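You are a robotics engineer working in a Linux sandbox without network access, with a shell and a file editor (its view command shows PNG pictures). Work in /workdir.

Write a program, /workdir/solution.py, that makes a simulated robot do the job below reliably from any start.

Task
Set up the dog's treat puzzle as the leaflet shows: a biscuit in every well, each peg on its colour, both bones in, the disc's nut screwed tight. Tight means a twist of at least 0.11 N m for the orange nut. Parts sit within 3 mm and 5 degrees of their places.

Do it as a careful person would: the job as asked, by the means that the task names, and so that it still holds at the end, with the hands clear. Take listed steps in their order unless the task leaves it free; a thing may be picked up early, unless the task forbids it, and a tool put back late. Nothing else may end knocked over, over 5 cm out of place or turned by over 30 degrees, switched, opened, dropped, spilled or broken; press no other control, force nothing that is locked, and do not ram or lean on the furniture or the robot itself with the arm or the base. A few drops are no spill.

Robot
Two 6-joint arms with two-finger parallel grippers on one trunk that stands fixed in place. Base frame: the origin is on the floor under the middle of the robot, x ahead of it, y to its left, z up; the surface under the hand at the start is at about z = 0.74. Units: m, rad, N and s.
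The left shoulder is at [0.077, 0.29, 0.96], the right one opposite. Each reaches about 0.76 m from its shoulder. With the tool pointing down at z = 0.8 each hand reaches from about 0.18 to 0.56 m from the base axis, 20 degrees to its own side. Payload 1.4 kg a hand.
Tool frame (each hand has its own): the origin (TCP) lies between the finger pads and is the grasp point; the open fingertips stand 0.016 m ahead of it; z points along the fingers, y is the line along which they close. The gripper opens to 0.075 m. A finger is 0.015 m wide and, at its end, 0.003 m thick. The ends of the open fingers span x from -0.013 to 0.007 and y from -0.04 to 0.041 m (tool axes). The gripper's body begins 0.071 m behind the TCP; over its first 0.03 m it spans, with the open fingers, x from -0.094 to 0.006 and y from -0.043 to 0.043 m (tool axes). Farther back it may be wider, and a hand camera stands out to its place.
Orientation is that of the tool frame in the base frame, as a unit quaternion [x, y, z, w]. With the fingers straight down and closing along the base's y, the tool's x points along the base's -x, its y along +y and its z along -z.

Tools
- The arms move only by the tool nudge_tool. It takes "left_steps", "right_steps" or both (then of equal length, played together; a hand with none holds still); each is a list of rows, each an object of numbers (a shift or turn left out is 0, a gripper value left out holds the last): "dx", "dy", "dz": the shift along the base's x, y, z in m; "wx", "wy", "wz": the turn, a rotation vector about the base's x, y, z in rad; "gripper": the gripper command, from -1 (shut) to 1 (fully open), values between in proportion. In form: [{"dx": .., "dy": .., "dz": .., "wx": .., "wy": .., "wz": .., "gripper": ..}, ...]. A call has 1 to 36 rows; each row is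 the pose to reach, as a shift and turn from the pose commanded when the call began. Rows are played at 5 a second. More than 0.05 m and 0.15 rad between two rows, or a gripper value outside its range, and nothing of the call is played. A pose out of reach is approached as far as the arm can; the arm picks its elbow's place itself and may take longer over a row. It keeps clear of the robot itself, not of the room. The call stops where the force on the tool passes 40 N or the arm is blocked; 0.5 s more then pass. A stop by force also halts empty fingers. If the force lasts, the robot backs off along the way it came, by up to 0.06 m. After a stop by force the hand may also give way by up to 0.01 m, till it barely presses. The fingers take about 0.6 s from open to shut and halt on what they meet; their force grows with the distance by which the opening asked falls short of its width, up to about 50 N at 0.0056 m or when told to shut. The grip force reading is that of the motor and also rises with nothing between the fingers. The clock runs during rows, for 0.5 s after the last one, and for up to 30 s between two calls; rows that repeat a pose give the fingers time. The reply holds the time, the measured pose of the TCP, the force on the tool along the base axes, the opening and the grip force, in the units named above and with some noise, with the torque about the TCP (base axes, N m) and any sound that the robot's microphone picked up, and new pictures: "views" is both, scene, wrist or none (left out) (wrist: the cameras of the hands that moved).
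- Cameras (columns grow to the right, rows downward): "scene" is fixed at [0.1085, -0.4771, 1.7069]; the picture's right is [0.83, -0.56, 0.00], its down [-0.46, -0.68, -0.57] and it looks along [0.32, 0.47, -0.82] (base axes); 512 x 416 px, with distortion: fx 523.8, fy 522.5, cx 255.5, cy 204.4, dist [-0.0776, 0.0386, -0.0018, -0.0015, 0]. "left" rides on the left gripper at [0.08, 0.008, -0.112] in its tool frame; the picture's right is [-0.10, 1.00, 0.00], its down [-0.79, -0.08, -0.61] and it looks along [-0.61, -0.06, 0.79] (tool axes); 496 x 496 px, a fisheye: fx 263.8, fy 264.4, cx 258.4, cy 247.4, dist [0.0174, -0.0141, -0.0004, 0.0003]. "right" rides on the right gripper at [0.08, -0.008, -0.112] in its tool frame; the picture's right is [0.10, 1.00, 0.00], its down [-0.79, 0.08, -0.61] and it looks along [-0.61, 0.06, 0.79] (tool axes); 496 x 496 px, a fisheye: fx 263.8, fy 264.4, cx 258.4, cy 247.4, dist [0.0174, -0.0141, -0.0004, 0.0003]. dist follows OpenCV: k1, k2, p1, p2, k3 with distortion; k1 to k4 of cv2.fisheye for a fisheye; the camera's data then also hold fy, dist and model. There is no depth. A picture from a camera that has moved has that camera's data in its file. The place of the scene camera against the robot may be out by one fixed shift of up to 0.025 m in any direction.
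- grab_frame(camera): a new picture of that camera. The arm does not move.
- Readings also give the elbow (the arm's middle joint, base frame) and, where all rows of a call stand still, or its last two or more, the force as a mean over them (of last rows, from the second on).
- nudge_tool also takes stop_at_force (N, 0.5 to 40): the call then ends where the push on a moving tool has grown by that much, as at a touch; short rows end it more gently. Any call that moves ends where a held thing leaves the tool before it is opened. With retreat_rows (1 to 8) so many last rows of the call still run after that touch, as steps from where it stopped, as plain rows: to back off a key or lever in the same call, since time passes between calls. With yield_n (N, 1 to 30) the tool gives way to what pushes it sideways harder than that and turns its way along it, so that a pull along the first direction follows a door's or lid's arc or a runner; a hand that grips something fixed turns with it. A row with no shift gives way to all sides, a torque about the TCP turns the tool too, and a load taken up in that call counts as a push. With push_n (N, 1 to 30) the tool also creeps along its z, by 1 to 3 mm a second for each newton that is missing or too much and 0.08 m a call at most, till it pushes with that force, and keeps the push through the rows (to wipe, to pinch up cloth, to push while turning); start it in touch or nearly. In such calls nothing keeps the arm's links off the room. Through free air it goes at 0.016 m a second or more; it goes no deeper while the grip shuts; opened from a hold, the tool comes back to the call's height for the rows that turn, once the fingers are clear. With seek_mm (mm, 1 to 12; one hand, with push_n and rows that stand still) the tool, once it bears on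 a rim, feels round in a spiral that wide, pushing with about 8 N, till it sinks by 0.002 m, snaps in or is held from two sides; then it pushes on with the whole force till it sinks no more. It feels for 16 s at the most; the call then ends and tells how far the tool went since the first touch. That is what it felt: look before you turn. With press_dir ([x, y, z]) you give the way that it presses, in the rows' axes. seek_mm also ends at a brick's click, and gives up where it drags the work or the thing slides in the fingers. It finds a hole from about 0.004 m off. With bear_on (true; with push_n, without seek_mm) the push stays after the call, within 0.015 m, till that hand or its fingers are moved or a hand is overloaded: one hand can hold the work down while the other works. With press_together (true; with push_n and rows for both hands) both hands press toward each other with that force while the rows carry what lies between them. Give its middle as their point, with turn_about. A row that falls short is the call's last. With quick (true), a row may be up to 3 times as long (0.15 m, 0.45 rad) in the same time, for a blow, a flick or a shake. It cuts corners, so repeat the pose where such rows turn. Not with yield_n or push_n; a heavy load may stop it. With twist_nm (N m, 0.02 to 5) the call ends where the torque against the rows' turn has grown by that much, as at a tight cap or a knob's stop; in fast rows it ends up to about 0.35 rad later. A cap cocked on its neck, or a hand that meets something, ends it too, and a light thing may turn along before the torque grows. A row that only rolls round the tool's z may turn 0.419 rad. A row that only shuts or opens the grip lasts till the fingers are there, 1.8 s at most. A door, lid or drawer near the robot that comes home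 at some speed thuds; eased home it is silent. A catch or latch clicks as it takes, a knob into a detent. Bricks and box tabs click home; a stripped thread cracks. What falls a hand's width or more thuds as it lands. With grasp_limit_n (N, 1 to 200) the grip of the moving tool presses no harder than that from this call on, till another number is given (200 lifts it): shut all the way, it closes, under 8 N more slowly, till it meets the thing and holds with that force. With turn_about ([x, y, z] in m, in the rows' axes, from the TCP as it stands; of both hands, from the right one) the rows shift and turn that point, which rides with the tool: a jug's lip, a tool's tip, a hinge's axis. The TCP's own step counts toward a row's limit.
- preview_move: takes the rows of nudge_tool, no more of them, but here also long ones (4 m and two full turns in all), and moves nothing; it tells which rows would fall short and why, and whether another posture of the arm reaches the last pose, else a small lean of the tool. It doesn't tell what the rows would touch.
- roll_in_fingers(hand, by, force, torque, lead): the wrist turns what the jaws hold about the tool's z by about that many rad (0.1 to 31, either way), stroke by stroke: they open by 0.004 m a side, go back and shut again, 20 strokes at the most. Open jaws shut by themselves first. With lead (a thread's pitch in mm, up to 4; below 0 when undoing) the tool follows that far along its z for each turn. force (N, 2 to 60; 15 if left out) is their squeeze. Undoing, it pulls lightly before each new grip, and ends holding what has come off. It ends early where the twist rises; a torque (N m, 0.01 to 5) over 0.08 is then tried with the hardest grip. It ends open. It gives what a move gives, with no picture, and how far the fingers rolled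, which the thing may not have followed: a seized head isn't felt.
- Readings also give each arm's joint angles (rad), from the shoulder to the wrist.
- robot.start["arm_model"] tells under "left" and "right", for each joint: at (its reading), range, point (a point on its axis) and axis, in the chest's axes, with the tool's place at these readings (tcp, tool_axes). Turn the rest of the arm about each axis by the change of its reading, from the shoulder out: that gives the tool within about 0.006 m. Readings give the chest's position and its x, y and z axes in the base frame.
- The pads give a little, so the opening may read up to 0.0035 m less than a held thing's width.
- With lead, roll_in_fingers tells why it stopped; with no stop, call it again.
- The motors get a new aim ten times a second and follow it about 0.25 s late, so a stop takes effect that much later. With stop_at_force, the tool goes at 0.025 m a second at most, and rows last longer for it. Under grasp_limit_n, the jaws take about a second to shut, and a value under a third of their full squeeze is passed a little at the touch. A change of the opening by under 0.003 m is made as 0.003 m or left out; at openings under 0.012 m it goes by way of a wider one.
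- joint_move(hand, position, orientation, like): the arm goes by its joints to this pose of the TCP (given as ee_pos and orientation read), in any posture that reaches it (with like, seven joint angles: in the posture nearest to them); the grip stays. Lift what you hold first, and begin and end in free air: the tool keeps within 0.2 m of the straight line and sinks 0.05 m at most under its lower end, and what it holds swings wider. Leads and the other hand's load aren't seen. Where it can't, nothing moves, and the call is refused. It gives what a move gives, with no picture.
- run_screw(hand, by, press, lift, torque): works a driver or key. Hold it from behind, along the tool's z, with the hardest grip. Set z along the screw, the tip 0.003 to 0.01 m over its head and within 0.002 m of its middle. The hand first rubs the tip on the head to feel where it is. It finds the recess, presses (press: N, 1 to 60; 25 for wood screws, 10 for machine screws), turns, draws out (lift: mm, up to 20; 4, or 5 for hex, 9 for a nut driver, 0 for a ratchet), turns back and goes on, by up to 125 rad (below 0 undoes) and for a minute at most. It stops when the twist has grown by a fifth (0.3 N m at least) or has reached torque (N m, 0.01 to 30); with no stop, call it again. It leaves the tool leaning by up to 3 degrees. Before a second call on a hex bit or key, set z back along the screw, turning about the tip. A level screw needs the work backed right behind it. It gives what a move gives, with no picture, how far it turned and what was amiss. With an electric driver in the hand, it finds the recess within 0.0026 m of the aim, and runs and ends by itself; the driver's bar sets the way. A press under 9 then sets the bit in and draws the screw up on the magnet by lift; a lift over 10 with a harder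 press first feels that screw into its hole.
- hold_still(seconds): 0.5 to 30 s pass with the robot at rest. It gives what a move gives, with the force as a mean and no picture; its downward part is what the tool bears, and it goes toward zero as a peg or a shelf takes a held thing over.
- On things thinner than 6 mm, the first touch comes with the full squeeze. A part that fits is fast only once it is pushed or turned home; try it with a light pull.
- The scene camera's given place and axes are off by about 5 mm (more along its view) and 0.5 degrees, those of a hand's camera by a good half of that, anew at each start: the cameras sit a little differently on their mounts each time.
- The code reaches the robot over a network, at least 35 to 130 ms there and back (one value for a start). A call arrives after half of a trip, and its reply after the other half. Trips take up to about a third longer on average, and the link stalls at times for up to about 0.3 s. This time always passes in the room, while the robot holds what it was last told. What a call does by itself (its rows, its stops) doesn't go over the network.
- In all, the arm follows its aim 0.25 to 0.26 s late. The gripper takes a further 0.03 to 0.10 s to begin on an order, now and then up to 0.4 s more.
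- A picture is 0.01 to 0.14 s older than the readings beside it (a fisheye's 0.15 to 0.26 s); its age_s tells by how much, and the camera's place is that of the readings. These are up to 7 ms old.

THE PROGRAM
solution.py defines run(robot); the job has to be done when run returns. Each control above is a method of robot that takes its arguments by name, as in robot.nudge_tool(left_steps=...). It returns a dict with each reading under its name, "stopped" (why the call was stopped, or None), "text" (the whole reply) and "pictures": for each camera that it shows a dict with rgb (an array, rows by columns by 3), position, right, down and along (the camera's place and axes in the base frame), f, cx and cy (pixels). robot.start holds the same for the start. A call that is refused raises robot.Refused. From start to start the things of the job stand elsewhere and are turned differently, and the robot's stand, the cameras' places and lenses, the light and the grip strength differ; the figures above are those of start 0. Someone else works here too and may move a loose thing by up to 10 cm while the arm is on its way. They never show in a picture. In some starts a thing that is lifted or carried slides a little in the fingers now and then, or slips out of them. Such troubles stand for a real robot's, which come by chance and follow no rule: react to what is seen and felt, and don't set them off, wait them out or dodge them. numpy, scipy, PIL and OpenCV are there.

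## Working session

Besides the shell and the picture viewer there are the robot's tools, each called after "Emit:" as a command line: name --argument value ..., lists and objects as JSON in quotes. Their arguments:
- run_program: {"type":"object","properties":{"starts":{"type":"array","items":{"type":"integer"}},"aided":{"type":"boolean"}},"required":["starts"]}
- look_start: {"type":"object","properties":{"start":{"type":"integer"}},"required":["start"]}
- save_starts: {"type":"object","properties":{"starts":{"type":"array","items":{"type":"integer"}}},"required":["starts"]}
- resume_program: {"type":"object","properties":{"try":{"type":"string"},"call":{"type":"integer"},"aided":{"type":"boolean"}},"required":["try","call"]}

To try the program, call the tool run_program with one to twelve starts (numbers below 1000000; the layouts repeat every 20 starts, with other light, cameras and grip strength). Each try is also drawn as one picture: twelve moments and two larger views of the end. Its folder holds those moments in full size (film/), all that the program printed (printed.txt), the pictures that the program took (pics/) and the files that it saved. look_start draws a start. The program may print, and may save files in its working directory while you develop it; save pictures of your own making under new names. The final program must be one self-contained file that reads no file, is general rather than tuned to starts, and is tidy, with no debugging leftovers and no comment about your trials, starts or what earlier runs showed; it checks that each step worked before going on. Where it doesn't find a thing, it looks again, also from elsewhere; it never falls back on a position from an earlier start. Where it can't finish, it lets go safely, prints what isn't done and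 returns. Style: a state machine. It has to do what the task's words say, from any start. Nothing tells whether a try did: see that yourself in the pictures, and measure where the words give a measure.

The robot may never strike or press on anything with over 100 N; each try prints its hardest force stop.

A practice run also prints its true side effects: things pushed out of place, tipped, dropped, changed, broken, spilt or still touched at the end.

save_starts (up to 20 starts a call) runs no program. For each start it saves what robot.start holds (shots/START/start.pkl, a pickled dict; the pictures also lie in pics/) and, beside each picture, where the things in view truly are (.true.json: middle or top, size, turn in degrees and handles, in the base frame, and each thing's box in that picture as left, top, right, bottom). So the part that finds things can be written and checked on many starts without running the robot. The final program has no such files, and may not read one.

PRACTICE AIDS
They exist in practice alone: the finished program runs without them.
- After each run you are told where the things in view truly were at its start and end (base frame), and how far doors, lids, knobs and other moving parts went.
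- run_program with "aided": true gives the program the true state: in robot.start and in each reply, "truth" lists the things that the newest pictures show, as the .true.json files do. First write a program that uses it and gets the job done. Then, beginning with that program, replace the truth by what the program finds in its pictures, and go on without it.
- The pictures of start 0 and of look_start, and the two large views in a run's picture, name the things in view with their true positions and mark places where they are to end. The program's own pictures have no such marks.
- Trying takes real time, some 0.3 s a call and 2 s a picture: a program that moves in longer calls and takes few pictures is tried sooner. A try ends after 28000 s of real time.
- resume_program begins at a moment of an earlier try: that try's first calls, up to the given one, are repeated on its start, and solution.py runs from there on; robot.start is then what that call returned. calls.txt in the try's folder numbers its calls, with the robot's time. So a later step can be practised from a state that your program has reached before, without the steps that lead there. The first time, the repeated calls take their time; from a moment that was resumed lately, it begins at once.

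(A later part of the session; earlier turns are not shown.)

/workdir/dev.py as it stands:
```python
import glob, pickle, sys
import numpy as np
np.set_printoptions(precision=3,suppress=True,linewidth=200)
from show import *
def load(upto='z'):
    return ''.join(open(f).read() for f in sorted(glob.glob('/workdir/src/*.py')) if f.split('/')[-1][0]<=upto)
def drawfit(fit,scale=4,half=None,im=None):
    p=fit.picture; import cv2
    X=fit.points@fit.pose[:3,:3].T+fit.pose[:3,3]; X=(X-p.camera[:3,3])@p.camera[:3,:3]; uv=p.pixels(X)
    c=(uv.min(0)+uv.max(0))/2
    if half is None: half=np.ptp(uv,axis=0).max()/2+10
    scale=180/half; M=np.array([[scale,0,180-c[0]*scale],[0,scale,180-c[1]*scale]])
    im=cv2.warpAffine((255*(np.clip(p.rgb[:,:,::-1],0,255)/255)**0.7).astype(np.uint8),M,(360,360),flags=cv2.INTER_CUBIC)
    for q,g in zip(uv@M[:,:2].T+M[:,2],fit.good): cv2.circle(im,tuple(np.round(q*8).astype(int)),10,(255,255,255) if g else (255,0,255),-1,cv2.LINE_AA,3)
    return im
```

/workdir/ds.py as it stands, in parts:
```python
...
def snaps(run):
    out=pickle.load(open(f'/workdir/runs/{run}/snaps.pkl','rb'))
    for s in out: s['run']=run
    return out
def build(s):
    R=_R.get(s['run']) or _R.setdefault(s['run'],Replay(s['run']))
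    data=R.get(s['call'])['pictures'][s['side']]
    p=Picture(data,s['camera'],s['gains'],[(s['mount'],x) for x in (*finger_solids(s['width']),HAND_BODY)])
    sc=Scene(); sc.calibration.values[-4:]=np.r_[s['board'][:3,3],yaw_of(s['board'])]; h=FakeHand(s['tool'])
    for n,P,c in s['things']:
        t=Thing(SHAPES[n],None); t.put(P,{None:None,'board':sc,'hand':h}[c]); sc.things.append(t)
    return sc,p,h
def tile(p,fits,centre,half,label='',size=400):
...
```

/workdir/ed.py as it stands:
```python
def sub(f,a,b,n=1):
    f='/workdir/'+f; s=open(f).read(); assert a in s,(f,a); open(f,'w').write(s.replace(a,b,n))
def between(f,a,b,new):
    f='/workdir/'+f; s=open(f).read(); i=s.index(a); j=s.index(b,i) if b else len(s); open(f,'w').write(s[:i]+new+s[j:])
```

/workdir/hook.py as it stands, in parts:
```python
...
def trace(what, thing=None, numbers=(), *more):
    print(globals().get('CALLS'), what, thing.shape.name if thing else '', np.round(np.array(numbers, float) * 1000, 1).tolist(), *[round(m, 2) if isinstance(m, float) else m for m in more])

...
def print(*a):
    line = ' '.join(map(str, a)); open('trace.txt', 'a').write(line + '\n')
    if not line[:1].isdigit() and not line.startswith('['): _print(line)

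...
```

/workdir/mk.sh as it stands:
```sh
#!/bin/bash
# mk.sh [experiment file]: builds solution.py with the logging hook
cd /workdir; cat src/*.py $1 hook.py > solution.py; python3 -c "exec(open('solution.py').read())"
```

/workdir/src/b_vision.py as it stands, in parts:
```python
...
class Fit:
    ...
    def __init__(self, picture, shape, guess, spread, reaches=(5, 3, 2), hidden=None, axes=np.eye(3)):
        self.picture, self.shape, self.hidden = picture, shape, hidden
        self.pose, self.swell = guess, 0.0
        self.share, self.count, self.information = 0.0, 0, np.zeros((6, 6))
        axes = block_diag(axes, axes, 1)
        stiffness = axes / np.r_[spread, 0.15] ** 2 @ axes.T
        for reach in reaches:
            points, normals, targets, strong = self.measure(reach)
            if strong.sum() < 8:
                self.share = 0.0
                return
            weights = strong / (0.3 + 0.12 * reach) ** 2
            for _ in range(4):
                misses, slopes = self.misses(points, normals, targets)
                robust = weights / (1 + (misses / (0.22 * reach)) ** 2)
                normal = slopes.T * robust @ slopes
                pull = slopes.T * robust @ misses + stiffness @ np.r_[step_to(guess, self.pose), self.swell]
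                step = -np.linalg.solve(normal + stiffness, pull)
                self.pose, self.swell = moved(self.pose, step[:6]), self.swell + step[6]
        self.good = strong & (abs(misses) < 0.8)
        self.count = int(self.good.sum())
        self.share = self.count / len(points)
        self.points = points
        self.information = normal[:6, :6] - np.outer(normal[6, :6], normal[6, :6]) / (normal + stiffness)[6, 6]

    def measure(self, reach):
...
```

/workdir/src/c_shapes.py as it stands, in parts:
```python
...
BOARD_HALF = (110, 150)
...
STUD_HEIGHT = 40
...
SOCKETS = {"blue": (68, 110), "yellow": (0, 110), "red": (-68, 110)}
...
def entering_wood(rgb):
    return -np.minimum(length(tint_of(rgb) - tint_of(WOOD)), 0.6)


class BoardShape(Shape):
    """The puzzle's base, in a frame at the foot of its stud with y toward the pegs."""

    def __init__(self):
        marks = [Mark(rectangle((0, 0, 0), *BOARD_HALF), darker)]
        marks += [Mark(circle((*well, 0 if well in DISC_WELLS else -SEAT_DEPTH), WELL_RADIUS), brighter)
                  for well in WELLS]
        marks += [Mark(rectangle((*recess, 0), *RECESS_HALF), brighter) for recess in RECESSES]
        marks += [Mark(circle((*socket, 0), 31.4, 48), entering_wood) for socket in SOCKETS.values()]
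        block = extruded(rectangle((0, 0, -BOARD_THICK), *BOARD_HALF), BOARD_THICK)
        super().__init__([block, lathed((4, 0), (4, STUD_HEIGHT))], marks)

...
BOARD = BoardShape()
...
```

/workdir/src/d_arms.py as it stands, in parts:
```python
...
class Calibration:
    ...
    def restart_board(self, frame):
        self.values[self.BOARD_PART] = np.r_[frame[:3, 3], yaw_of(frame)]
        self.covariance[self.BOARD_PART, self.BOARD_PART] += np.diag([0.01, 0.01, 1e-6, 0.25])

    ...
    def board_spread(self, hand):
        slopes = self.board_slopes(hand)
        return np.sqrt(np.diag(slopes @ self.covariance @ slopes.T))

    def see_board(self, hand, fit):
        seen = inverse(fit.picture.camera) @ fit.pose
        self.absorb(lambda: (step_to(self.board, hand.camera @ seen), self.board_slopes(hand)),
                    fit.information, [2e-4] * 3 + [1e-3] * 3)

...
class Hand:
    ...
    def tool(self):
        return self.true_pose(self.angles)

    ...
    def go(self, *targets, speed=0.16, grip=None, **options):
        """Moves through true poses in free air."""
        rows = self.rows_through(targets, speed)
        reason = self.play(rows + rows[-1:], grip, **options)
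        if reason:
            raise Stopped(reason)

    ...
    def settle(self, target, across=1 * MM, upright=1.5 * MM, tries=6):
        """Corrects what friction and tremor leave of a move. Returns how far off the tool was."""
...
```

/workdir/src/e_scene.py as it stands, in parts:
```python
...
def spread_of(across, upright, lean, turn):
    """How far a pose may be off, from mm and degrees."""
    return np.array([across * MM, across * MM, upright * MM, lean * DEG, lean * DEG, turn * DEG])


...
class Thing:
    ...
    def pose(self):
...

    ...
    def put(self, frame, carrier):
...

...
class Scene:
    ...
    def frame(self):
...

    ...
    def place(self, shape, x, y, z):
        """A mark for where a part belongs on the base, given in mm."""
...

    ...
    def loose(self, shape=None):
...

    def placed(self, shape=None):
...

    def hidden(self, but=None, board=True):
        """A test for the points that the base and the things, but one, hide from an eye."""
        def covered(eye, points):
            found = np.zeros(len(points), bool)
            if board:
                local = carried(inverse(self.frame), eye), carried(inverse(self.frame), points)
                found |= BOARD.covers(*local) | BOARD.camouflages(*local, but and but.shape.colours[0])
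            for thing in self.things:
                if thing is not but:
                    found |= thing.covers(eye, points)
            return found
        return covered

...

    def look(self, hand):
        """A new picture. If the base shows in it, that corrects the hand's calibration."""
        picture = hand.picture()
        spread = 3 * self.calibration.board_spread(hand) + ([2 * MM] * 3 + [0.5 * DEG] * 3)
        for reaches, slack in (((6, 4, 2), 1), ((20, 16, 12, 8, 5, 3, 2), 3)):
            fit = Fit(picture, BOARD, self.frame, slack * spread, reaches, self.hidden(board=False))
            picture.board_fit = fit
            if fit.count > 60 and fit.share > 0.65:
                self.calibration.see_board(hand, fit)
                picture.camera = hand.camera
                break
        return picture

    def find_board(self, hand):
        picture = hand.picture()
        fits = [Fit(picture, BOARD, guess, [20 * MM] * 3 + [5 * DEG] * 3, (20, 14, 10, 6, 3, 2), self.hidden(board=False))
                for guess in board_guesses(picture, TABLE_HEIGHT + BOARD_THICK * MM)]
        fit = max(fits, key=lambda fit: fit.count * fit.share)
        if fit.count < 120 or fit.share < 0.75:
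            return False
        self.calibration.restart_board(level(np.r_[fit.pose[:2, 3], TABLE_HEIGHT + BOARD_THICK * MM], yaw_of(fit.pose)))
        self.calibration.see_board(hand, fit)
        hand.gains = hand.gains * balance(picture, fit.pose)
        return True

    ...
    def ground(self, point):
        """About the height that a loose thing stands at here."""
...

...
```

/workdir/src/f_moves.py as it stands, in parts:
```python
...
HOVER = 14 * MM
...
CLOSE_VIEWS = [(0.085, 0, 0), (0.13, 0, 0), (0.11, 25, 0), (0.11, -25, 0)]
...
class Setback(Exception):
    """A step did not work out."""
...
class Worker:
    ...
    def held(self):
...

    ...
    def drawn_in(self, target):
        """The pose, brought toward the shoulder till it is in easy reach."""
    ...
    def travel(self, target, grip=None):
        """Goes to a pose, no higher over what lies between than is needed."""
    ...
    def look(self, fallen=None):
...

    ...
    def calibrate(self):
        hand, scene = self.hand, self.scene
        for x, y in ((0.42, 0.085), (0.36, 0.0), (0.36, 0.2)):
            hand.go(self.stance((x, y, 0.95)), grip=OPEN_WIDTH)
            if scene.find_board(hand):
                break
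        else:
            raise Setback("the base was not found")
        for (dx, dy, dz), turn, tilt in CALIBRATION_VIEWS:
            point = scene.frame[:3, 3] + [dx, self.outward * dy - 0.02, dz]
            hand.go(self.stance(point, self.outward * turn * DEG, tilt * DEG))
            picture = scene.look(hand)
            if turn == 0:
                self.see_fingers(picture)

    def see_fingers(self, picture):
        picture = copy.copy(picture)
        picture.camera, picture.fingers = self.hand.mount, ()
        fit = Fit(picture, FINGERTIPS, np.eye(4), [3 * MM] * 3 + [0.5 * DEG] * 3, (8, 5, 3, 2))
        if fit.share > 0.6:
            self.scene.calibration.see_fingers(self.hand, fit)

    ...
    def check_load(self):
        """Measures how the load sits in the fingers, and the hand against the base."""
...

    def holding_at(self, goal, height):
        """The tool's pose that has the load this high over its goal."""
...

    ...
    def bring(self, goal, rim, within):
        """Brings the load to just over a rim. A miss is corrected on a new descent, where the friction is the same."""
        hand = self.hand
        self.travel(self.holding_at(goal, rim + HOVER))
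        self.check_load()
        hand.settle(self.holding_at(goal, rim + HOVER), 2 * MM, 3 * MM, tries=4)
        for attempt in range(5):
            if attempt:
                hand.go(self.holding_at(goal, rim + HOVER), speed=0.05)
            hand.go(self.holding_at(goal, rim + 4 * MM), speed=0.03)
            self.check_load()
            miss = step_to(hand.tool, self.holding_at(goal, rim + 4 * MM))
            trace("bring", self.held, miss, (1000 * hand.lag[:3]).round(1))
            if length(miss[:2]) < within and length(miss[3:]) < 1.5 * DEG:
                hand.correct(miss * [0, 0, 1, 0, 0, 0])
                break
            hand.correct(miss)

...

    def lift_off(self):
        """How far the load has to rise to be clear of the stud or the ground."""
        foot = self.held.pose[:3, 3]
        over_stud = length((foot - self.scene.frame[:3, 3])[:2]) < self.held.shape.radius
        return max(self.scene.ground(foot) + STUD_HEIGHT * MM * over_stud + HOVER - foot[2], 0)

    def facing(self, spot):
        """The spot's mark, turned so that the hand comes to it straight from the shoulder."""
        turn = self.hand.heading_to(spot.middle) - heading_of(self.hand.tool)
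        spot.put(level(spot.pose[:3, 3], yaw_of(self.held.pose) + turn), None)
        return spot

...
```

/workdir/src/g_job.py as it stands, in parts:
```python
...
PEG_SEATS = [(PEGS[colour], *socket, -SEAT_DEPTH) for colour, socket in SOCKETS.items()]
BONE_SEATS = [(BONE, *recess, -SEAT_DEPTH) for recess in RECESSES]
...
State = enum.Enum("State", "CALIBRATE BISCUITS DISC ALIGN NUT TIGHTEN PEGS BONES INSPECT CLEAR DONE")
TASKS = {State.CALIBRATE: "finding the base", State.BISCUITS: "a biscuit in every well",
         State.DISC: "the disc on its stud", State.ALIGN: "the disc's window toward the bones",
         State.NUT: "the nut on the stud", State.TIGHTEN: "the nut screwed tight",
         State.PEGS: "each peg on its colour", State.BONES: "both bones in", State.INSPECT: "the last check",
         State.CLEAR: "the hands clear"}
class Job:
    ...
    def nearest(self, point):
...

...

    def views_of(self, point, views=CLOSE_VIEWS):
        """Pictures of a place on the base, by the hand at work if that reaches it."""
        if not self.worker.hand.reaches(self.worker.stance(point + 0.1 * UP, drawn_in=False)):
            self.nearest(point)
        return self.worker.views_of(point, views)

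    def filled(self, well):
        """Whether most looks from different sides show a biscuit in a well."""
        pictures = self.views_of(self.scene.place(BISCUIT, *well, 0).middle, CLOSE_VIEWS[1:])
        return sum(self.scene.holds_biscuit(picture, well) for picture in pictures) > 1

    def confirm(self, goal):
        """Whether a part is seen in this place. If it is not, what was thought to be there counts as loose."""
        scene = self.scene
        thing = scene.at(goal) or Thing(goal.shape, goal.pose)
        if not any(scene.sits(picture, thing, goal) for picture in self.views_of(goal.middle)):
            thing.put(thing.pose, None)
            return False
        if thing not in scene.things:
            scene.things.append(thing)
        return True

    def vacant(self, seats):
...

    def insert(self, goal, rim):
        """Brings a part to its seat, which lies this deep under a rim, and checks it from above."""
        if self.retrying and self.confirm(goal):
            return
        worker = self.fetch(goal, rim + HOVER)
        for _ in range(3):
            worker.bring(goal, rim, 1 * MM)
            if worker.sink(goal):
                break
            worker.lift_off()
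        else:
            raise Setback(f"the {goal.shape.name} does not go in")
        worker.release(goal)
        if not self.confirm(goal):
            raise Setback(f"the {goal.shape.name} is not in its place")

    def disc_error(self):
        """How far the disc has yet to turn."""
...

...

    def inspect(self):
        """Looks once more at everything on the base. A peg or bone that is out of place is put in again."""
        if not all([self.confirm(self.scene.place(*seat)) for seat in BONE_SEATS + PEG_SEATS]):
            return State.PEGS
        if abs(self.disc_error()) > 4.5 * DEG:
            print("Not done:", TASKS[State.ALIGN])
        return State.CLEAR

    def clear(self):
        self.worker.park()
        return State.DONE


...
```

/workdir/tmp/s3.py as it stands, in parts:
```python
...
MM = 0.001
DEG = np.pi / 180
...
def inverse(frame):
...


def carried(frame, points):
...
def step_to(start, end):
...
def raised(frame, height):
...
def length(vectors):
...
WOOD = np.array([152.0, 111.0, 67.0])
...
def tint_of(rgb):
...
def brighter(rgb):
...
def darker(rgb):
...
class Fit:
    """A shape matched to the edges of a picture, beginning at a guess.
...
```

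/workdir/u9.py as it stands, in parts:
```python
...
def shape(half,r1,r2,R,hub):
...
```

```bash
cd /workdir && python3 - <<'E'
from ed import *
g='src/g_job.py'; f='src/f_moves.py'; e='src/e_scene.py'
between(g,'    def views_of(self, point','    def filled(','''    def views_of(self, point, views=CLOSE_VIEWS):
        """Pictures of a place on the base, by the hand at work unless that is too far off."""
        if length((point - self.worker.hand.shoulder)[:2]) > 0.64:
            self.nearest(point)
        return self.worker.views_of(point, views)

''')
sub(g,'''        scene = self.scene
        thing = scene.at(goal) or''','''        scene, self.sought = self.scene, goal.shape
        thing = scene.at(goal) or''')
between(g,'    def inspect(self):','    def clear(','''    def inspect(self):
        """Looks once more at everything on the base. A peg or bone that is out of place is put in again."""
        if self.vacant(PEG_SEATS + BONE_SEATS):
            return State.PEGS
        for seat in BONE_SEATS + PEG_SEATS:
            if not self.confirm(self.scene.place(*seat)):
                raise Setback(f"the {seat[0].name} has left its place")
        if abs(self.disc_error()) > 4.5 * DEG:
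            print("Not done:", TASKS[State.ALIGN])
        return State.CLEAR

''')
sub(e,'''    def hidden(self, but=None''','''    def at(self, goal):
        """The part that is at or near the place of this mark, if any."""
        return next((thing for thing in self.placed() + self.loose()
                     if thing.shape is goal.shape and length(thing.middle - goal.middle) < 15 * MM), None)

    def hidden(self, but=None''')
between(f,'    def lift_off(self):','    def facing(','''    def lift_off(self):
        """Raises the load till it is clear of the stud or the ground."""
        foot = self.held.pose[:3, 3]
        over_stud = length((foot - self.scene.frame[:3, 3])[:2]) < self.held.shape.radius
        height = max(self.scene.ground(foot) + STUD_HEIGHT * MM * over_stud + HOVER - foot[2], 0)
        self.hand.go(self.drawn_in(raised(self.hand.tool, height)), speed=0.04)

''')
sub(f,'''        self.travel(self.holding_at(goal, rim + HOVER))
        self.check_load()
        hand.settle(''','''        for _ in range(3):
            self.travel(self.holding_at(goal, rim + HOVER))
            self.check_load()
            if length(step_to(goal.pose, self.held.pose)[:2]) < 20 * MM:
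                break
        hand.settle(''')
E
./mk.sh; cat u10.py; python3 - <<'E'
import pickle, numpy as np
for k in (3,4,5,6):
    S=pickle.load(open(f'/workdir/runs/020_start{k}/snaps.pkl','rb'))
    print(k,len(S),[(s['call'],s['side'][0],round(s['board_fit'][0],2),s['board_fit'][1],np.round(s['tool'][:2,3],2).tolist()) for s in S if not(s['board_fit'][0]>0.65 and s['board_fit'][1]>60) and s['board_fit'][1]>25])
E
```

```text
# seated test on true pictures and against false hypotheses; in-hand tracking
from ds import *
import collections
import builtins
for run in ('020_start3','020_start4','020_start5','020_start6'):
  for s in snaps(run):
    for r in s['refits']:
        if r['by']=='sits':
            sc,p,h=build(s); t=sc.things[r['index']]; at=carried(inverse(sc.frame),t.pose[:3,3])/MM
            xy=min([(0,0),*SOCKETS.values(),*RECESSES],key=lambda q:length(at[:2]-q)); z=0 if t.shape is DISC else -6
            yaw=yaw_of(t.pose) if t.shape is not BONE else yaw_of(sc.frame); out=''
            for d in ((0,0,0),(0,0,-3),(3,0,-4),(2,0,0),(0,3,0)):
                g=sc.place(t.shape,xy[0]+d[0],xy[1]+d[1],z+d[2]); t.put(level(g.pose[:3,3],yaw),sc); ok=sc.sits(p,t,g)
                out+=f" | {ok:d} {np.round(np.array(T[-1][2])[:3]*1000,1)} {T[-1][3]}"
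            print(run[-1],s['call'],t.shape.name[:6],out)
3 194 [(195, 'l', 0.94, 50, [0.36, 0.0]), (224, 'r', 0.41, 38, [0.5, -0.25]), (247, 'l', 0.96, 51, [0.37, 0.0]), (275, 'r', 0.66, 48, [0.55, -0.24]), (414, 'l', 0.97, 34, [0.61, 0.4]), (427, 'l', 0.97, 33, [0.61, 0.4]), (471, 'l', 1.0, 37, [0.33, 0.15]), (575, 'l', 0.92, 33, [0.36, 0.0]), (580, 'l', 0.96, 50, [0.36, 0.01]), (750, 'l', 0.85, 50, [0.45, 0.43]), (771, 'l', 0.83, 52, [0.45, 0.43]), (852, 'r', 0.83, 50, [0.63, -0.15]), (857, 'r', 0.85, 50, [0.63, -0.15]), (861, 'r', 0.6, 96, [0.62, -0.15]), (864, 'r', 0.33, 112, [0.58, -0.03]), (879, 'r', 0.35, 146, [0.58, -0.03]), (907, 'r', 0.36, 138, [0.58, -0.02]), (913, 'r', 0.37, 144, [0.58, -0.03]), (920, 'r', 0.35, 109, [0.57, -0.03]), (926, 'r', 0.46, 130, [0.58, -0.03]), (930, 'r', 0.4, 127, [0.58, -0.03]), (933, 'r', 0.47, 162, [0.58, -0.03]), (942, 'r', 0.96, 26, [0.65, -0.23]), (956, 'r', 0.88, 29, [0.64, -0.23]), (968, 'r', 0.59, 181, [0.48, -0.02])]
4 168 [(182, 'l', 0.89, 51, [0.37, -0.0]), (390, 'l', 0.98, 45, [0.61, 0.4]), (395, 'l', 0.91, 31, [0.61, 0.4]), (403, 'l', 0.96, 52, [0.6, 0.4]), (538, 'l', 0.94, 31, [0.36, 0.0]), (542, 'l', 0.88, 53, [0.36, 0.01]), (793, 'r', 0.81, 39, [0.64, -0.15]), (798, 'r', 0.88, 46, [0.63, -0.15]), (816, 'r', 0.44, 164, [0.58, -0.03]), (838, 'r', 0.97, 32, [0.64, -0.22]), (859, 'r', 0.64, 223, [0.49, -0.03])]
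5 209 [(189, 'l', 0.94, 50, [0.37, 0.0]), (220, 'r', 0.67, 60, [0.51, -0.24]), (243, 'l', 0.92, 58, [0.37, -0.0]), (271, 'r', 0.53, 49, [0.56, -0.23]), (394, 'l', 0.95, 39, [0.61, 0.4]), (409, 'l', 0.97, 36, [0.6, 0.4]), (422, 'l', 0.98, 51, [0.59, 0.39]), (529, 'l', 0.56, 31, [0.36, -0.0]), (534, 'l', 0.46, 42, [0.36, -0.0]), (777, 'l', 0.83, 53, [0.46, 0.43]), (799, 'l', 0.56, 44, [0.37, -0.0]), (813, 'l', 0.54, 53, [0.37, -0.0]), (826, 'l', 0.98, 42, [0.37, -0.0]), (840, 'l', 0.95, 58, [0.37, 0.0]), (846, 'l', 0.84, 59, [0.36, 0.0]), (853, 'l', 0.59, 49, [0.37, -0.0]), (865, 'l', 0.55, 52, [0.37, -0.0]), (892, 'l', 1.0, 45, [0.36, 0.0]), (911, 'l', 0.96, 49, [0.36, -0.0]), (1000, 'r', 0.88, 51, [0.64, -0.15]), (1006, 'r', 0.62, 89, [0.63, -0.15]), (1012, 'r', 0.46, 189, [0.58, -0.03]), (1021, 'r', 0.85, 28, [0.65, -0.22])]
6 182 [(183, 'l', 0.93, 54, [0.37, 0.0]), (231, 'l', 0.93, 54, [0.37, 0.0]), (385, 'l', 0.94, 32, [0.61, 0.4]), (395, 'l', 0.97, 33, [0.6, 0.4]), (471, 'l', 0.88, 43, [0.37, 0.0]), (656, 'l', 0.85, 56, [0.45, 0.43]), (750, 'l', 0.87, 54, [0.37, -0.0]), (791, 'r', 0.9, 45, [0.64, -0.15]), (796, 'r', 0.9, 43, [0.64, -0.15]), (802, 'r', 0.64, 87, [0.63, -0.15]), (814, 'r', 0.36, 156, [0.58, -0.03]), (846, 'r', 0.37, 154, [0.58, -0.02]), (862, 'r', 0.43, 170, [0.58, -0.03]), (871, 'r', 0.93, 26, [0.66, -0.23]), (897, 'r', 0.53, 121, [0.48, -0.03]), (900, 'r', 0.3, 44, [0.48, -0.03])]
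```

```bash
cd /workdir && export OMP_NUM_THREADS=1 OPENBLAS_NUM_THREADS=1 && cat > u12.py <<'E'
from ds import *
out=[]
for run,calls in (('020_start3',(864,879,968)),('020_start6',(814,862,897))):
  for s in snaps(run):
    if s['call'] in calls:
        sc,p,h=build(s)
        spread=3*s['spread']+([2*MM]*3+[0.5*DEG]*3)
        fit=Fit(p,BOARD,sc.frame,spread,(6,4,2),sc.hidden(board=False))
        print(s['call'],fit.share,fit.count,np.round(step_to(sc.frame,fit.pose)*1000,1),np.round(s['spread']*1000,1))
        out.append(tile(p,[fit],h.tool[:3,3],240,str(s['call']),600))
cv2.imwrite('tmp/a.png',np.vstack([np.hstack(out[:3]),np.hstack(out[3:])]))
E
python3 u12.py
```

```text
864 0.5311355311355311 145 [ 2.5 -2.7  1.  14.8  3.9 -8.6] [1.  0.8 0.7 1.7 2.2 2. ]
879 0.5748299319727891 169 [ 0.4 -0.2  0.1  6.4  6.4 -2. ] [0.8 0.8 0.4 1.2 1.4 5.3]
968 0.5866666666666667 176 [-2.7 -0.7  1.2 -3.  -8.  -9.3] [1.1 0.9 0.8 1.6 2.1 2.3]
814 0.5408163265306123 159 [ 1.4 -0.8  1.3 11.3 11.  -6.5] [0.8 0.8 0.4 1.1 1.4 5.3]
862 0.5416666666666666 156 [ 0.5 -0.2  1.4 11.4  4.2 -2.7] [0.8 0.8 0.4 1.1 1.2 5.3]
897 0.639269406392694 140 [  1.5   0.1   1.2   2.3 -21.2   6.7] [0.9 0.8 0.4 1.1 1.5 5.5]
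```

View /workdir/tmp/a.png

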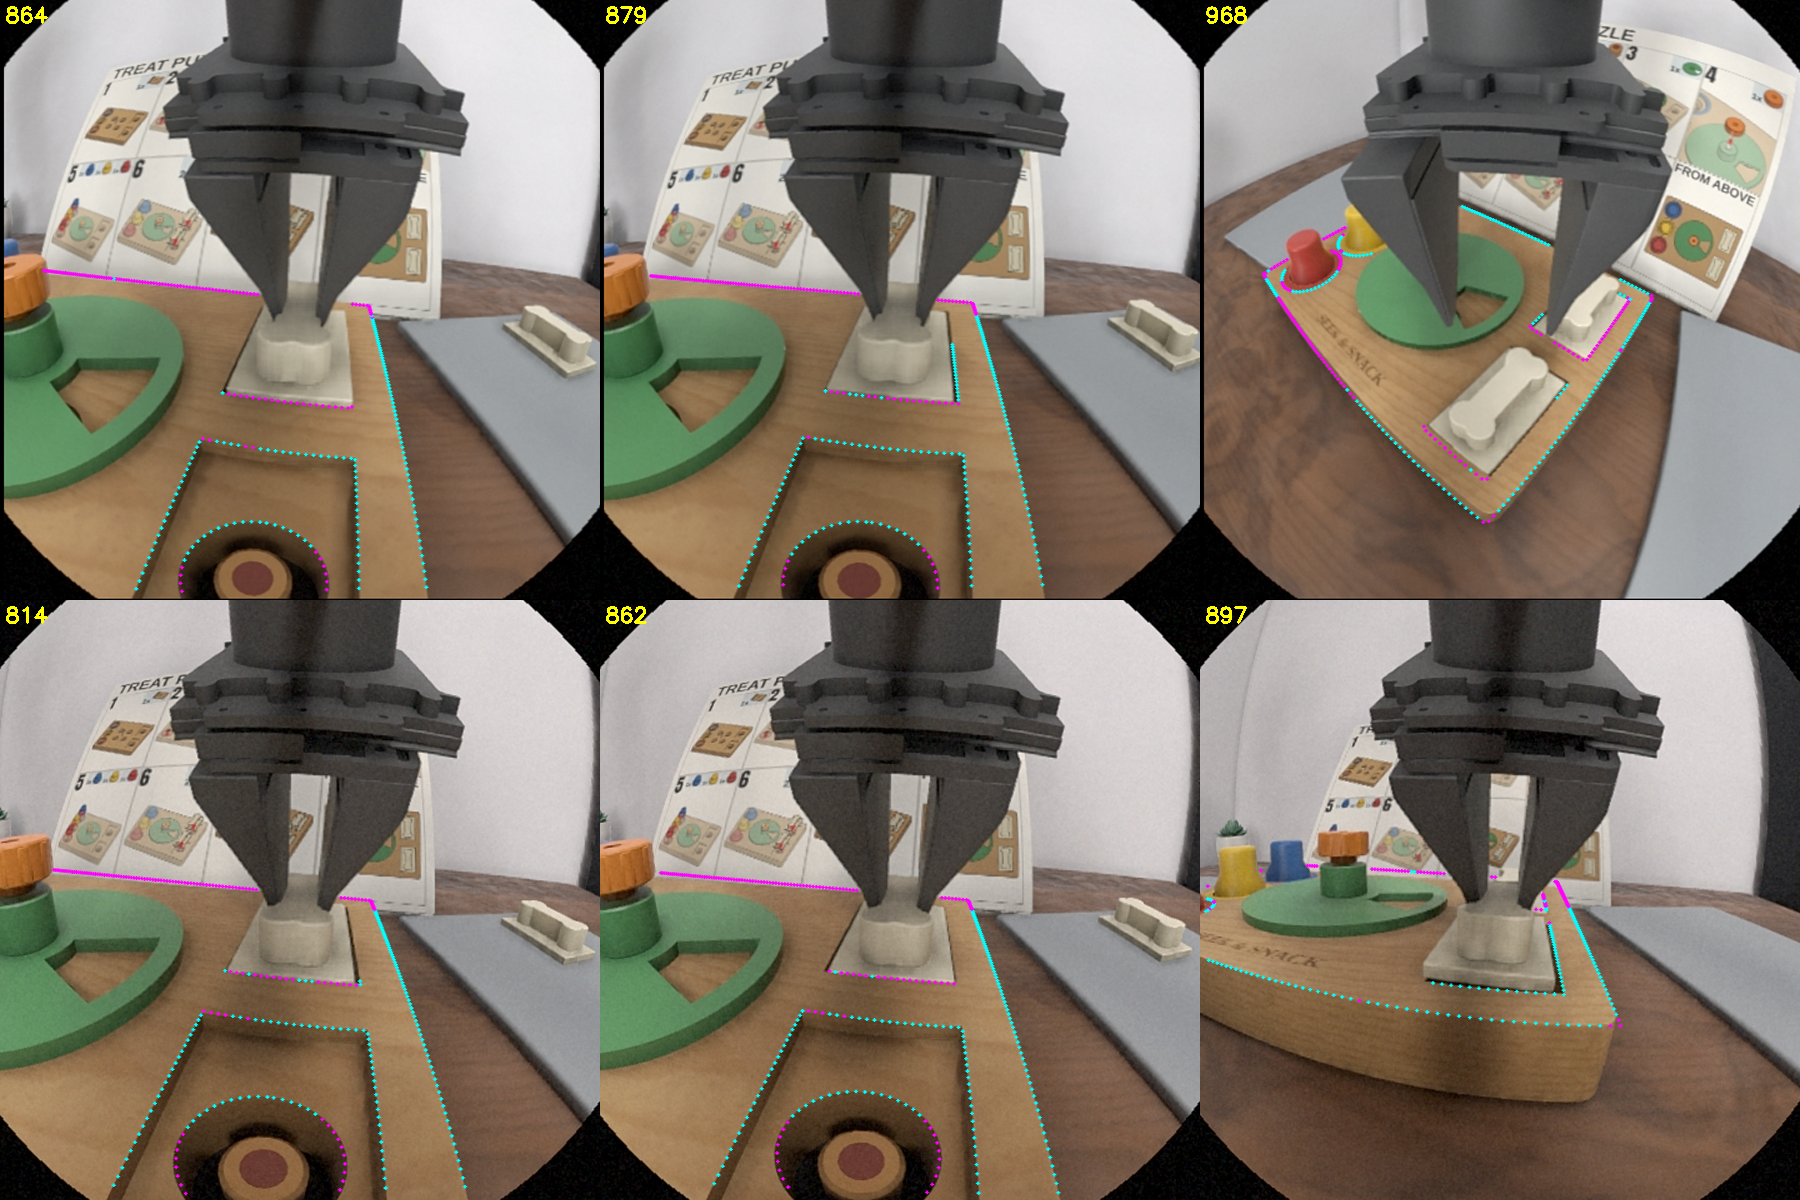

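```bash
cd /workdir && export OMP_NUM_THREADS=1 OPENBLAS_NUM_THREADS=1 && cat > u12.py <<'E'
from ds import *
def mk(k): return lambda rgb: darker(rgb) - k*entering_wood(rgb)
def mk2(k): return lambda rgb: np.maximum(darker(rgb)+brighter(WOOD), 0) - k*entering_wood(rgb)
cues=[darker,mk(2),mk(3),lambda rgb: darker(rgb)+2.5*np.clip(length(tint_of(rgb) - tint_of(WOOD)),0.2,0.6)]
rows=[]
for run in ('020_start3','020_start6'):
  for s in snaps(run)[::2]:
    sc,p,h=build(s); row=[s['call']]
    spread=3*s['spread']+([2*MM]*3+[0.5*DEG]*3)
    for c in cues:
        BOARD.marks[0].cue=c
        fit=Fit(p,BOARD,sc.frame,spread,(6,4,2),sc.hidden(board=False))
        row+=[fit.share,fit.count]
    rows.append(row)
rows=np.array(rows); ok=rows[:,2::2].max(1)>60
print(rows[ok][:,1::2].mean(0),rows[ok][:,2::2].mean(0),(rows[ok][:,1::2]<0.65).sum(0),np.percentile(rows[ok][:,1::2],10,axis=0))
np.set_printoptions(suppress=True,linewidth=150)
print(rows[ok&(rows[:,1::2].min(1)<0.7)].round(2))
E
time python3 u12.py
```

```text
[0.878 0.934 0.934 0.932] [402.333 420.026 419.929 419.314] [8 0 0 0] [0.717 0.876 0.88  0.874]
[[224.     0.65  51.     0.84  65.     0.84  65.     0.84  65.  ]
 [275.     0.65  48.     0.91  68.     0.91  68.     0.91  68.  ]
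 [567.     0.67 233.     0.71 244.     0.71 248.     0.72 249.  ]
 [861.     0.53  82.     0.91 138.     0.91 138.     0.91 138.  ]
 [879.     0.57 169.     0.89 258.     0.89 257.     0.89 257.  ]
 [902.     0.68 202.     0.86 269.     0.86 271.     0.87 274.  ]
 [913.     0.62 157.     0.95 233.     0.95 232.     0.93 227.  ]
 [920.     0.58 149.     0.91 236.     0.91 237.     0.89 232.  ]
 [930.     0.59 165.     0.94 262.     0.94 263.     0.94 263.  ]
 [802.     0.63  86.     0.91 124.     0.91 125.     0.91 125.  ]
 [842.     0.69 182.     0.89 236.     0.9  237.     0.86 227.  ]
 [850.     0.67 178.     0.9  239.     0.9  239.     0.9  239.  ]
 [894.     0.65 155.     0.81 184.     0.81 184.     0.81 185.  ]]
real	0m38.192s
user	0m37.995s
sys	0m0.120s
```

```bash
cd /workdir && export OMP_NUM_THREADS=1 OPENBLAS_NUM_THREADS=1 && python3 - <<'E'
from ed import *
c='src/c_shapes.py'; e='src/e_scene.py'; b='src/b_vision.py'; f='src/f_moves.py'
sub(c,'''class BoardShape(Shape):''','''def leaving_top(rgb):
    return darker(rgb) - 2 * entering_wood(rgb)


class BoardShape(Shape):''')
sub(c,"*BOARD_HALF), darker)]","*BOARD_HALF), leaving_top)]")
sub(b,'''            points, normals, targets, strong = self.measure(reach)
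            if strong.sum() < 8:
                self.share = 0.0
                return
''','''            points, normals, targets, strong = self.measure(reach)
            self.points = points
            if strong.sum() < 8:
                return
''')
sub(b,'''        self.points = points
        self.information''','''        self.information''')
between(e,'    def look(self, hand):','        fits = [Fit(picture, BOARD, guess','''    def look(self, hand):
        """A new picture. If the base shows in it, that corrects the hand's calibration."""
        picture = hand.picture()
        spread = 3 * self.calibration.board_spread(hand) + spread_of(2, 2, 0.5, 0.5)
        for reaches, slack in (((6, 4, 2), 1), ((20, 16, 12, 8, 5, 3, 2), 3)):
            fit = Fit(picture, BOARD, self.frame, slack * spread, reaches, self.hidden(board=False))
            picture.board_fit = fit
            if fit.count > 60 and fit.share > 0.65:
                self.calibration.see_board(hand, fit)
                break
        else:
            if len(fit.points) > 200:
                self.find_board(hand, picture)
        picture.camera = hand.camera
        return picture

    def find_board(self, hand, picture):
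        """Looks for the base anywhere in the picture. Returns whether it is there."""
''')
sub(e,"guess, [20 * MM] * 3 + [5 * DEG] * 3, (20","guess, spread_of(20, 20, 5, 5), (20")
sub(e,"        self.calibration.restart_board(","        trace('board', None, fit.pose[:3, 3], round(fit.share, 2), fit.count)\n        self.calibration.restart_board(")
sub(f,"if scene.find_board(hand):","if scene.find_board(hand, hand.picture()):")
sub(f,"[3 * MM] * 3 + [0.5 * DEG] * 3, (8, 5, 3, 2))","spread_of(3, 3, 0.5, 0.5), (8, 5, 3, 2))")
E
./mk.sh && python3 u10.py
```

```text
3 495 disc  | 1 [ 0.3  0.6 -0.1] (0.85, 288) | 0 [0.5 0.5 1.5] (0.96, 244) | 0 [-2.1  0.3  1.7] (0.94, 235) | 1 [-1.6  0.6 -0.1] (0.88, 295) | 0 [ 0.2 -2.3  0. ] (0.87, 292)
3 742 blue p  | 1 [ 0.3 -0.1  0.1] (0.92, 36) | 0 [ 1.8 -0.4  0.7] (0.7, 26) | 1 [ 0.6 -0.8  0.4] (0.83, 38) | 1 [-1.  -0.3 -0.4] (0.95, 37) | 0 [-0.  -2.6  0.2] (0.86, 38)
3 804 yellow  | 1 [-0.6  0.2 -0.2] (1.0, 23) | 1 [ 0.8 -0.1  0.2] (0.95, 19) | 0 [-0.8 -0.4 -0.2] (0.77, 23) | 1 [-1.9  0.2 -0.5] (0.96, 22) | 0 [] None
3 807 yellow  | 0 [] None | 1 [ 0.6 -0.1  0.1] (1.0, 14) | 0 [] None | 0 [] None | 0 [] None
3 810 yellow  | 1 [-0.7 -0.4 -0.2] (1.0, 17) | 1 [ 0.6 -0.2  0.1] (1.0, 16) | 1 [-1.  -0.1 -0.2] (1.0, 17) | 1 [-1.9 -0.5 -0.5] (0.84, 16) | 0 [] None
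3 813 yellow  | 1 [-0.8 -0.  -0.1] (1.0, 17) | 1 [ 0.2 -0.8  0.2] (1.0, 20) | 0 [] None | 0 [] None | 0 [] None
3 843 red pe  | 1 [-0.1 -0.3  0. ] (1.0, 16) | 1 [ 1.2 -0.7  0.3] (1.0, 14) | 1 [-0.6 -1.  -0.1] (0.83, 24) | 1 [-1.5 -0.3 -0.3] (1.0, 16) | 0 [] None
3 885 bone  | 1 [ 0.9  0.5 -0.1] (0.98, 154) | 0 [2.2 1.4 1. ] (0.97, 150) | 1 [0.1 1.9 0.8] (0.97, 150) | 1 [-0.8  0.7 -0.4] (0.99, 152) | 0 [ 1.1 -2.3 -0.4] (0.99, 153)
3 888 bone  | 1 [ 0.9  0.6 -0. ] (0.99, 134) | 0 [2.2 1.5 0.8] (0.99, 131) | 1 [-0.1  1.9  0.5] (0.98, 130) | 1 [-0.9  0.8 -0.3] (0.98, 131) | 0 [ 1.  -2.2 -0.3] (0.99, 132)
3 891 bone  | 1 [ 0.6  1.  -0.1] (0.96, 134) | 0 [1.5 2.2 0.9] (0.95, 135) | 0 [-1.   2.8  0.9] (0.96, 135) | 1 [-1.2  1.1 -0.3] (0.96, 135) | 1 [ 0.8 -1.6 -0.5] (0.91, 129)
3 894 bone  | 1 [ 0.9  0.5 -0.1] (1.0, 144) | 0 [2.4 0.8 0.8] (0.97, 139) | 1 [0.5 0.9 0.5] (0.99, 139) | 1 [-0.8  0.6 -0.5] (0.99, 143) | 0 [ 0.9 -2.4 -0.2] (1.0, 144)
3 939 bone  | 1 [-0.6 -0.8 -0.5] (0.99, 150) | 1 [ 0.8 -0.1  0.5] (0.98, 102) | 1 [-1.3  0.4  0.4] (0.97, 101) | 0 [-2.3 -0.6 -0.8] (0.99, 152) | 0 [-0.4 -3.6 -0.8] (0.97, 146)
3 968 bone  | 1 [-0.9  0.5 -0.3] (0.96, 129) | 1 [0.3 1.2 0.2] (0.96, 108) | 0 [-2.3  1.6  0.2] (0.89, 122) | 0 [-2.8  0.6 -0.6] (0.93, 126) | 0 [-0.9 -2.4 -0.6] (0.96, 130)
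4 434 disc  | 1 [ 0.1 -0.3  0.2] (0.83, 264) | 0 [ 0.5 -0.3  1.5] (0.93, 213) | 0 [-2.1 -0.6  1.6] (0.93, 210) | 0 [-1.8 -0.4  0.1] (0.78, 245) | 0 [-0.  -3.1  0.3] (0.81, 257)
4 718 blue p  | 1 [-0.1  0.2 -0.1] (1.0, 38) | 1 [ 1.7 -0.2  0.7] (1.0, 36) | 1 [ 0.3 -0.6  0.3] (0.9, 37) | 1 [-1.4  0.1 -0.6] (1.0, 38) | 0 [-0.3 -2.4  0. ] (0.98, 40)
4 747 yellow  | 1 [0.5 0.3 0.1] (0.93, 25) | 1 [ 1.6 -0.1  0.5] (0.82, 23) | 1 [ 0.  -0.5  0.2] (0.94, 33) | 1 [-0.9  0.2 -0.3] (0.93, 26) | 0 [ 0.1 -2.2  0.2] (1.0, 30)
4 784 red pe  | 1 [-0.5  0.3 -0.1] (1.0, 15) | 1 [ 0.8 -0.2  0.2] (1.0, 15) | 1 [-1.  -0.3 -0.2] (1.0, 15) | 1 [-1.9  0.2 -0.4] (1.0, 16) | 0 [-0.7 -1.8  0. ] (0.77, 17)
4 822 bone  | 1 [-0.6 -0.9 -0.5] (0.99, 148) | 1 [ 0.9 -0.1  0.5] (0.99, 82) | 1 [-1.1  0.4  0.3] (0.97, 86) | 0 [-2.3 -0.8 -0.9] (0.99, 146) | 0 [-0.4 -3.7 -0.9] (0.95, 139)
4 856 bone  | 0 [ 2.6 -1.2 -0.2] (0.98, 125) | 0 [ 3.5 -0.5  0.4] (0.91, 74) | 1 [ 1.  -0.2  0.3] (0.96, 75) | 1 [ 0.8 -1.1 -0.4] (0.97, 125) | 0 [ 2.7 -4.1 -0.4] (0.95, 123)
4 859 bone  | 0 [ 2.2 -1.3 -0. ] (0.96, 107) | 0 [ 3.1 -0.6  0.4] (0.95, 70) | 1 [ 0.6 -0.3  0.2] (1.0, 67) | 1 [ 0.4 -1.2 -0.3] (0.96, 106) | 0 [ 2.3 -4.2 -0.3] (0.96, 106)
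4 862 bone  | 1 [ 0.9 -1.  -0.3] (1.0, 117) | 1 [ 1.4 -0.1  0.2] (1.0, 79) | 1 [-1.3  0.3  0.1] (1.0, 77) | 1 [-1.  -1.  -0.4] (1.0, 118) | 0 [ 1.  -3.8 -0.7] (1.0, 117)
5 449 disc  | 1 [ 1.  -0.3 -0.2] (0.92, 307) | 0 [ 1.2 -0.4  1.3] (0.96, 239) | 0 [-1.4 -0.6  1.6] (0.96, 238) | 1 [-0.9 -0.4 -0.3] (0.94, 312) | 0 [ 1.  -3.3 -0.1] (0.91, 302)
5 767 blue p  | 1 [-0.2  0.5 -0.2] (0.82, 27) | 1 [1.2 0.3 0.4] (0.92, 34) | 1 [-0.1 -0.2  0.1] (0.92, 36) | 1 [-1.5  0.4 -0.6] (0.82, 27) | 1 [-0.6 -1.9 -0.1] (0.85, 33)
5 770 blue p  | 0 [-0.6  0.3 -0.2] (0.61, 14) | 0 [0.4 0.4 0.1] (0.7, 16) | 1 [-0.7 -0.1 -0.2] (0.82, 23) | 0 [] None | 1 [-0.9 -1.3 -0.1] (0.81, 25)
5 952 yellow  | 1 [-0.6  0.4 -0.2] (0.89, 16) | 1 [ 0.6 -0.1  0.1] (0.88, 14) | 0 [] None | 0 [] None | 0 [] None
5 955 yellow  | 0 [] None | 0 [] None | 0 [] None | 0 [] None | 0 [] None
5 958 yellow  | 0 [] None | 0 [] None | 0 [-1.  -0.2 -0.2] (0.58, 14) | 0 [] None | 0 [] None
5 961 yellow  | 0 [] None | 1 [-0.1 -1.   0.1] (1.0, 19) | 0 [] None | 0 [] None | 0 [] None
5 991 red pe  | 1 [-0.3 -0.1 -0. ] (1.0, 16) | 1 [ 1.  -0.5  0.2] (1.0, 16) | 0 [-0.8 -0.6 -0.1] (0.69, 18) | 1 [-1.7 -0.1 -0.4] (0.94, 17) | 0 [] None
5 1018 bone  | 1 [ 0.4  0.3 -0.1] (0.96, 153) | 1 [1.8 1.2 1. ] (0.95, 148) | 1 [-0.3  1.7  0.8] (0.94, 146) | 1 [-1.3  0.5 -0.5] (0.97, 151) | 0 [ 0.6 -2.5 -0.4] (0.96, 150)
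5 1049 bone  | 1 [-1.   0.5 -0.4] (0.99, 135) | 1 [0.3 1.3 0.2] (1.0, 113) | 0 [-2.3  1.7  0.2] (0.98, 128) | 0 [-2.8  0.6 -0.6] (0.99, 134) | 0 [-0.8 -2.3 -0.6] (0.99, 133)
5 1052 bone  | 1 [-0.8  0.5 -0.3] (0.99, 113) | 1 [0.2 1.2 0.1] (0.97, 92) | 0 [-2.4  1.6 -0. ] (0.99, 113) | 0 [-2.7  0.5 -0.5] (0.98, 113) | 0 [-0.7 -2.4 -0.6] (0.98, 113)
5 1055 bone  | 1 [-0.9  0.7 -0.2] (1.0, 125) | 1 [-0.3  1.8  0.3] (1.0, 107) | 0 [-3.   2.3  0.4] (0.98, 120) | 0 [-2.8  0.7 -0.3] (0.99, 125) | 0 [-0.8 -2.1 -0.6] (1.0, 125)
6 415 disc  | 1 [ 0.6 -0.6  0.2] (0.91, 308) | 0 [ 0.9 -0.7  1.8] (0.94, 250) | 0 [-1.7 -0.9  1.9] (0.94, 235) | 1 [-1.3 -0.7  0.2] (0.91, 308) | 0 [ 0.6 -3.5  0.3] (0.9, 304)
6 648 blue p  | 1 [-0.6  0.2 -0.3] (1.0, 38) | 1 [ 1.2 -0.1  0.5] (1.0, 36) | 1 [-0.1 -0.4  0.1] (0.92, 35) | 1 [-1.9  0.1 -0.7] (1.0, 37) | 0 [-0.7 -2.4 -0.1] (0.97, 35)
6 699 yellow  | 1 [ 0.  -0.4  0. ] (0.95, 21) | 1 [ 1.5 -0.6  0.4] (0.96, 25) | 1 [-0.3 -0.7  0.1] (0.91, 31) | 1 [-1.4 -0.5 -0.3] (1.0, 22) | 0 [ 0.1 -2.3  0.2] (0.61, 14)
6 782 red pe  | 1 [ 0.   0.6 -0. ] (1.0, 18) | 1 [1.3 0.2 0.3] (0.96, 22) | 1 [-0.8 -0.3 -0. ] (1.0, 29) | 1 [-1.5  0.6 -0.3] (0.92, 24) | 1 [-0.2 -1.7  0.1] (0.88, 22)
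6 820 bone  | 1 [ 0.9  0.4 -0. ] (0.99, 152) | 0 [2.3 1.2 1. ] (0.99, 148) | 1 [0.2 1.7 0.8] (0.95, 143) | 1 [-0.8  0.5 -0.4] (0.99, 151) | 0 [ 1.1 -2.4 -0.3] (0.99, 153)
6 823 bone  | 1 [0.8 0.5 0. ] (0.98, 131) | 0 [2.2 1.3 0.8] (0.98, 130) | 1 [0.1 1.8 0.5] (0.98, 129) | 1 [-0.9  0.6 -0.3] (0.99, 132) | 0 [ 1.  -2.3 -0.3] (0.99, 132)
6 826 bone  | 1 [ 0.7  0.9 -0. ] (0.99, 138) | 0 [1.6 2.2 1. ] (0.99, 134) | 0 [-0.9  2.8  1. ] (0.99, 132) | 1 [-1.1  1.1 -0.2] (0.97, 137) | 1 [ 0.9 -1.7 -0.5] (0.97, 136)
6 829 bone  | 1 [ 0.9  0.6 -0.1] (1.0, 140) | 0 [2.5 0.8 0.8] (0.99, 139) | 1 [0.6 0.9 0.5] (0.98, 139) | 1 [-0.8  0.7 -0.5] (1.0, 141) | 0 [ 0.9 -2.3 -0.1] (1.0, 140)
6 868 bone  | 1 [-0.4 -0.7 -0.4] (0.97, 149) | 1 [1.  0.1 0.7] (0.96, 106) | 1 [-1.   0.6  0.5] (0.97, 124) | 1 [-2.1 -0.5 -0.7] (0.98, 150) | 0 [-0.1 -3.5 -0.6] (0.97, 151)
6 906 bone  | 1 [-0.7 -0.5 -0.4] (0.99, 137) | 1 [0.4 0.3 0.3] (0.97, 107) | 1 [-1.9  0.8  0.1] (0.96, 111) | 0 [-2.5 -0.4 -0.7] (0.98, 135) | 0 [-0.5 -3.4 -0.7] (0.99, 136)
```

```bash
cd /workdir && export OMP_NUM_THREADS=1 OPENBLAS_NUM_THREADS=1 && cat > u12.py <<'E'
from ds import *
out=[]
for run,calls in (('020_start3',(742,804,807,810,843)),('020_start5',(767,952,958,991))):
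  for s in snaps(run):
    if s['call'] in calls:
        r=[r for r in s['refits'] if r['by']=='sits'][0]
        sc,p,h=build(s); t=sc.things[r['index']]; at=carried(inverse(sc.frame),t.pose[:3,3])/MM
        xy=min(SOCKETS.values(),key=lambda q:length(at[:2]-q)); g=sc.place(t.shape,*xy,-6); t.put(g.pose,sc)
        fit=Fit(p,t.shape,g.pose,spread_of(.5,.3,.2,1),(3,2),sc.hidden(t))
        out.append(tile(p,[fit],t.middle,110,str(s['call']),500))
cv2.imwrite('tmp/a.png',np.vstack([np.hstack(out[k:k+3]) for k in (0,3,6)]))
E
python3 u12.py
```

```text
(no output)
```

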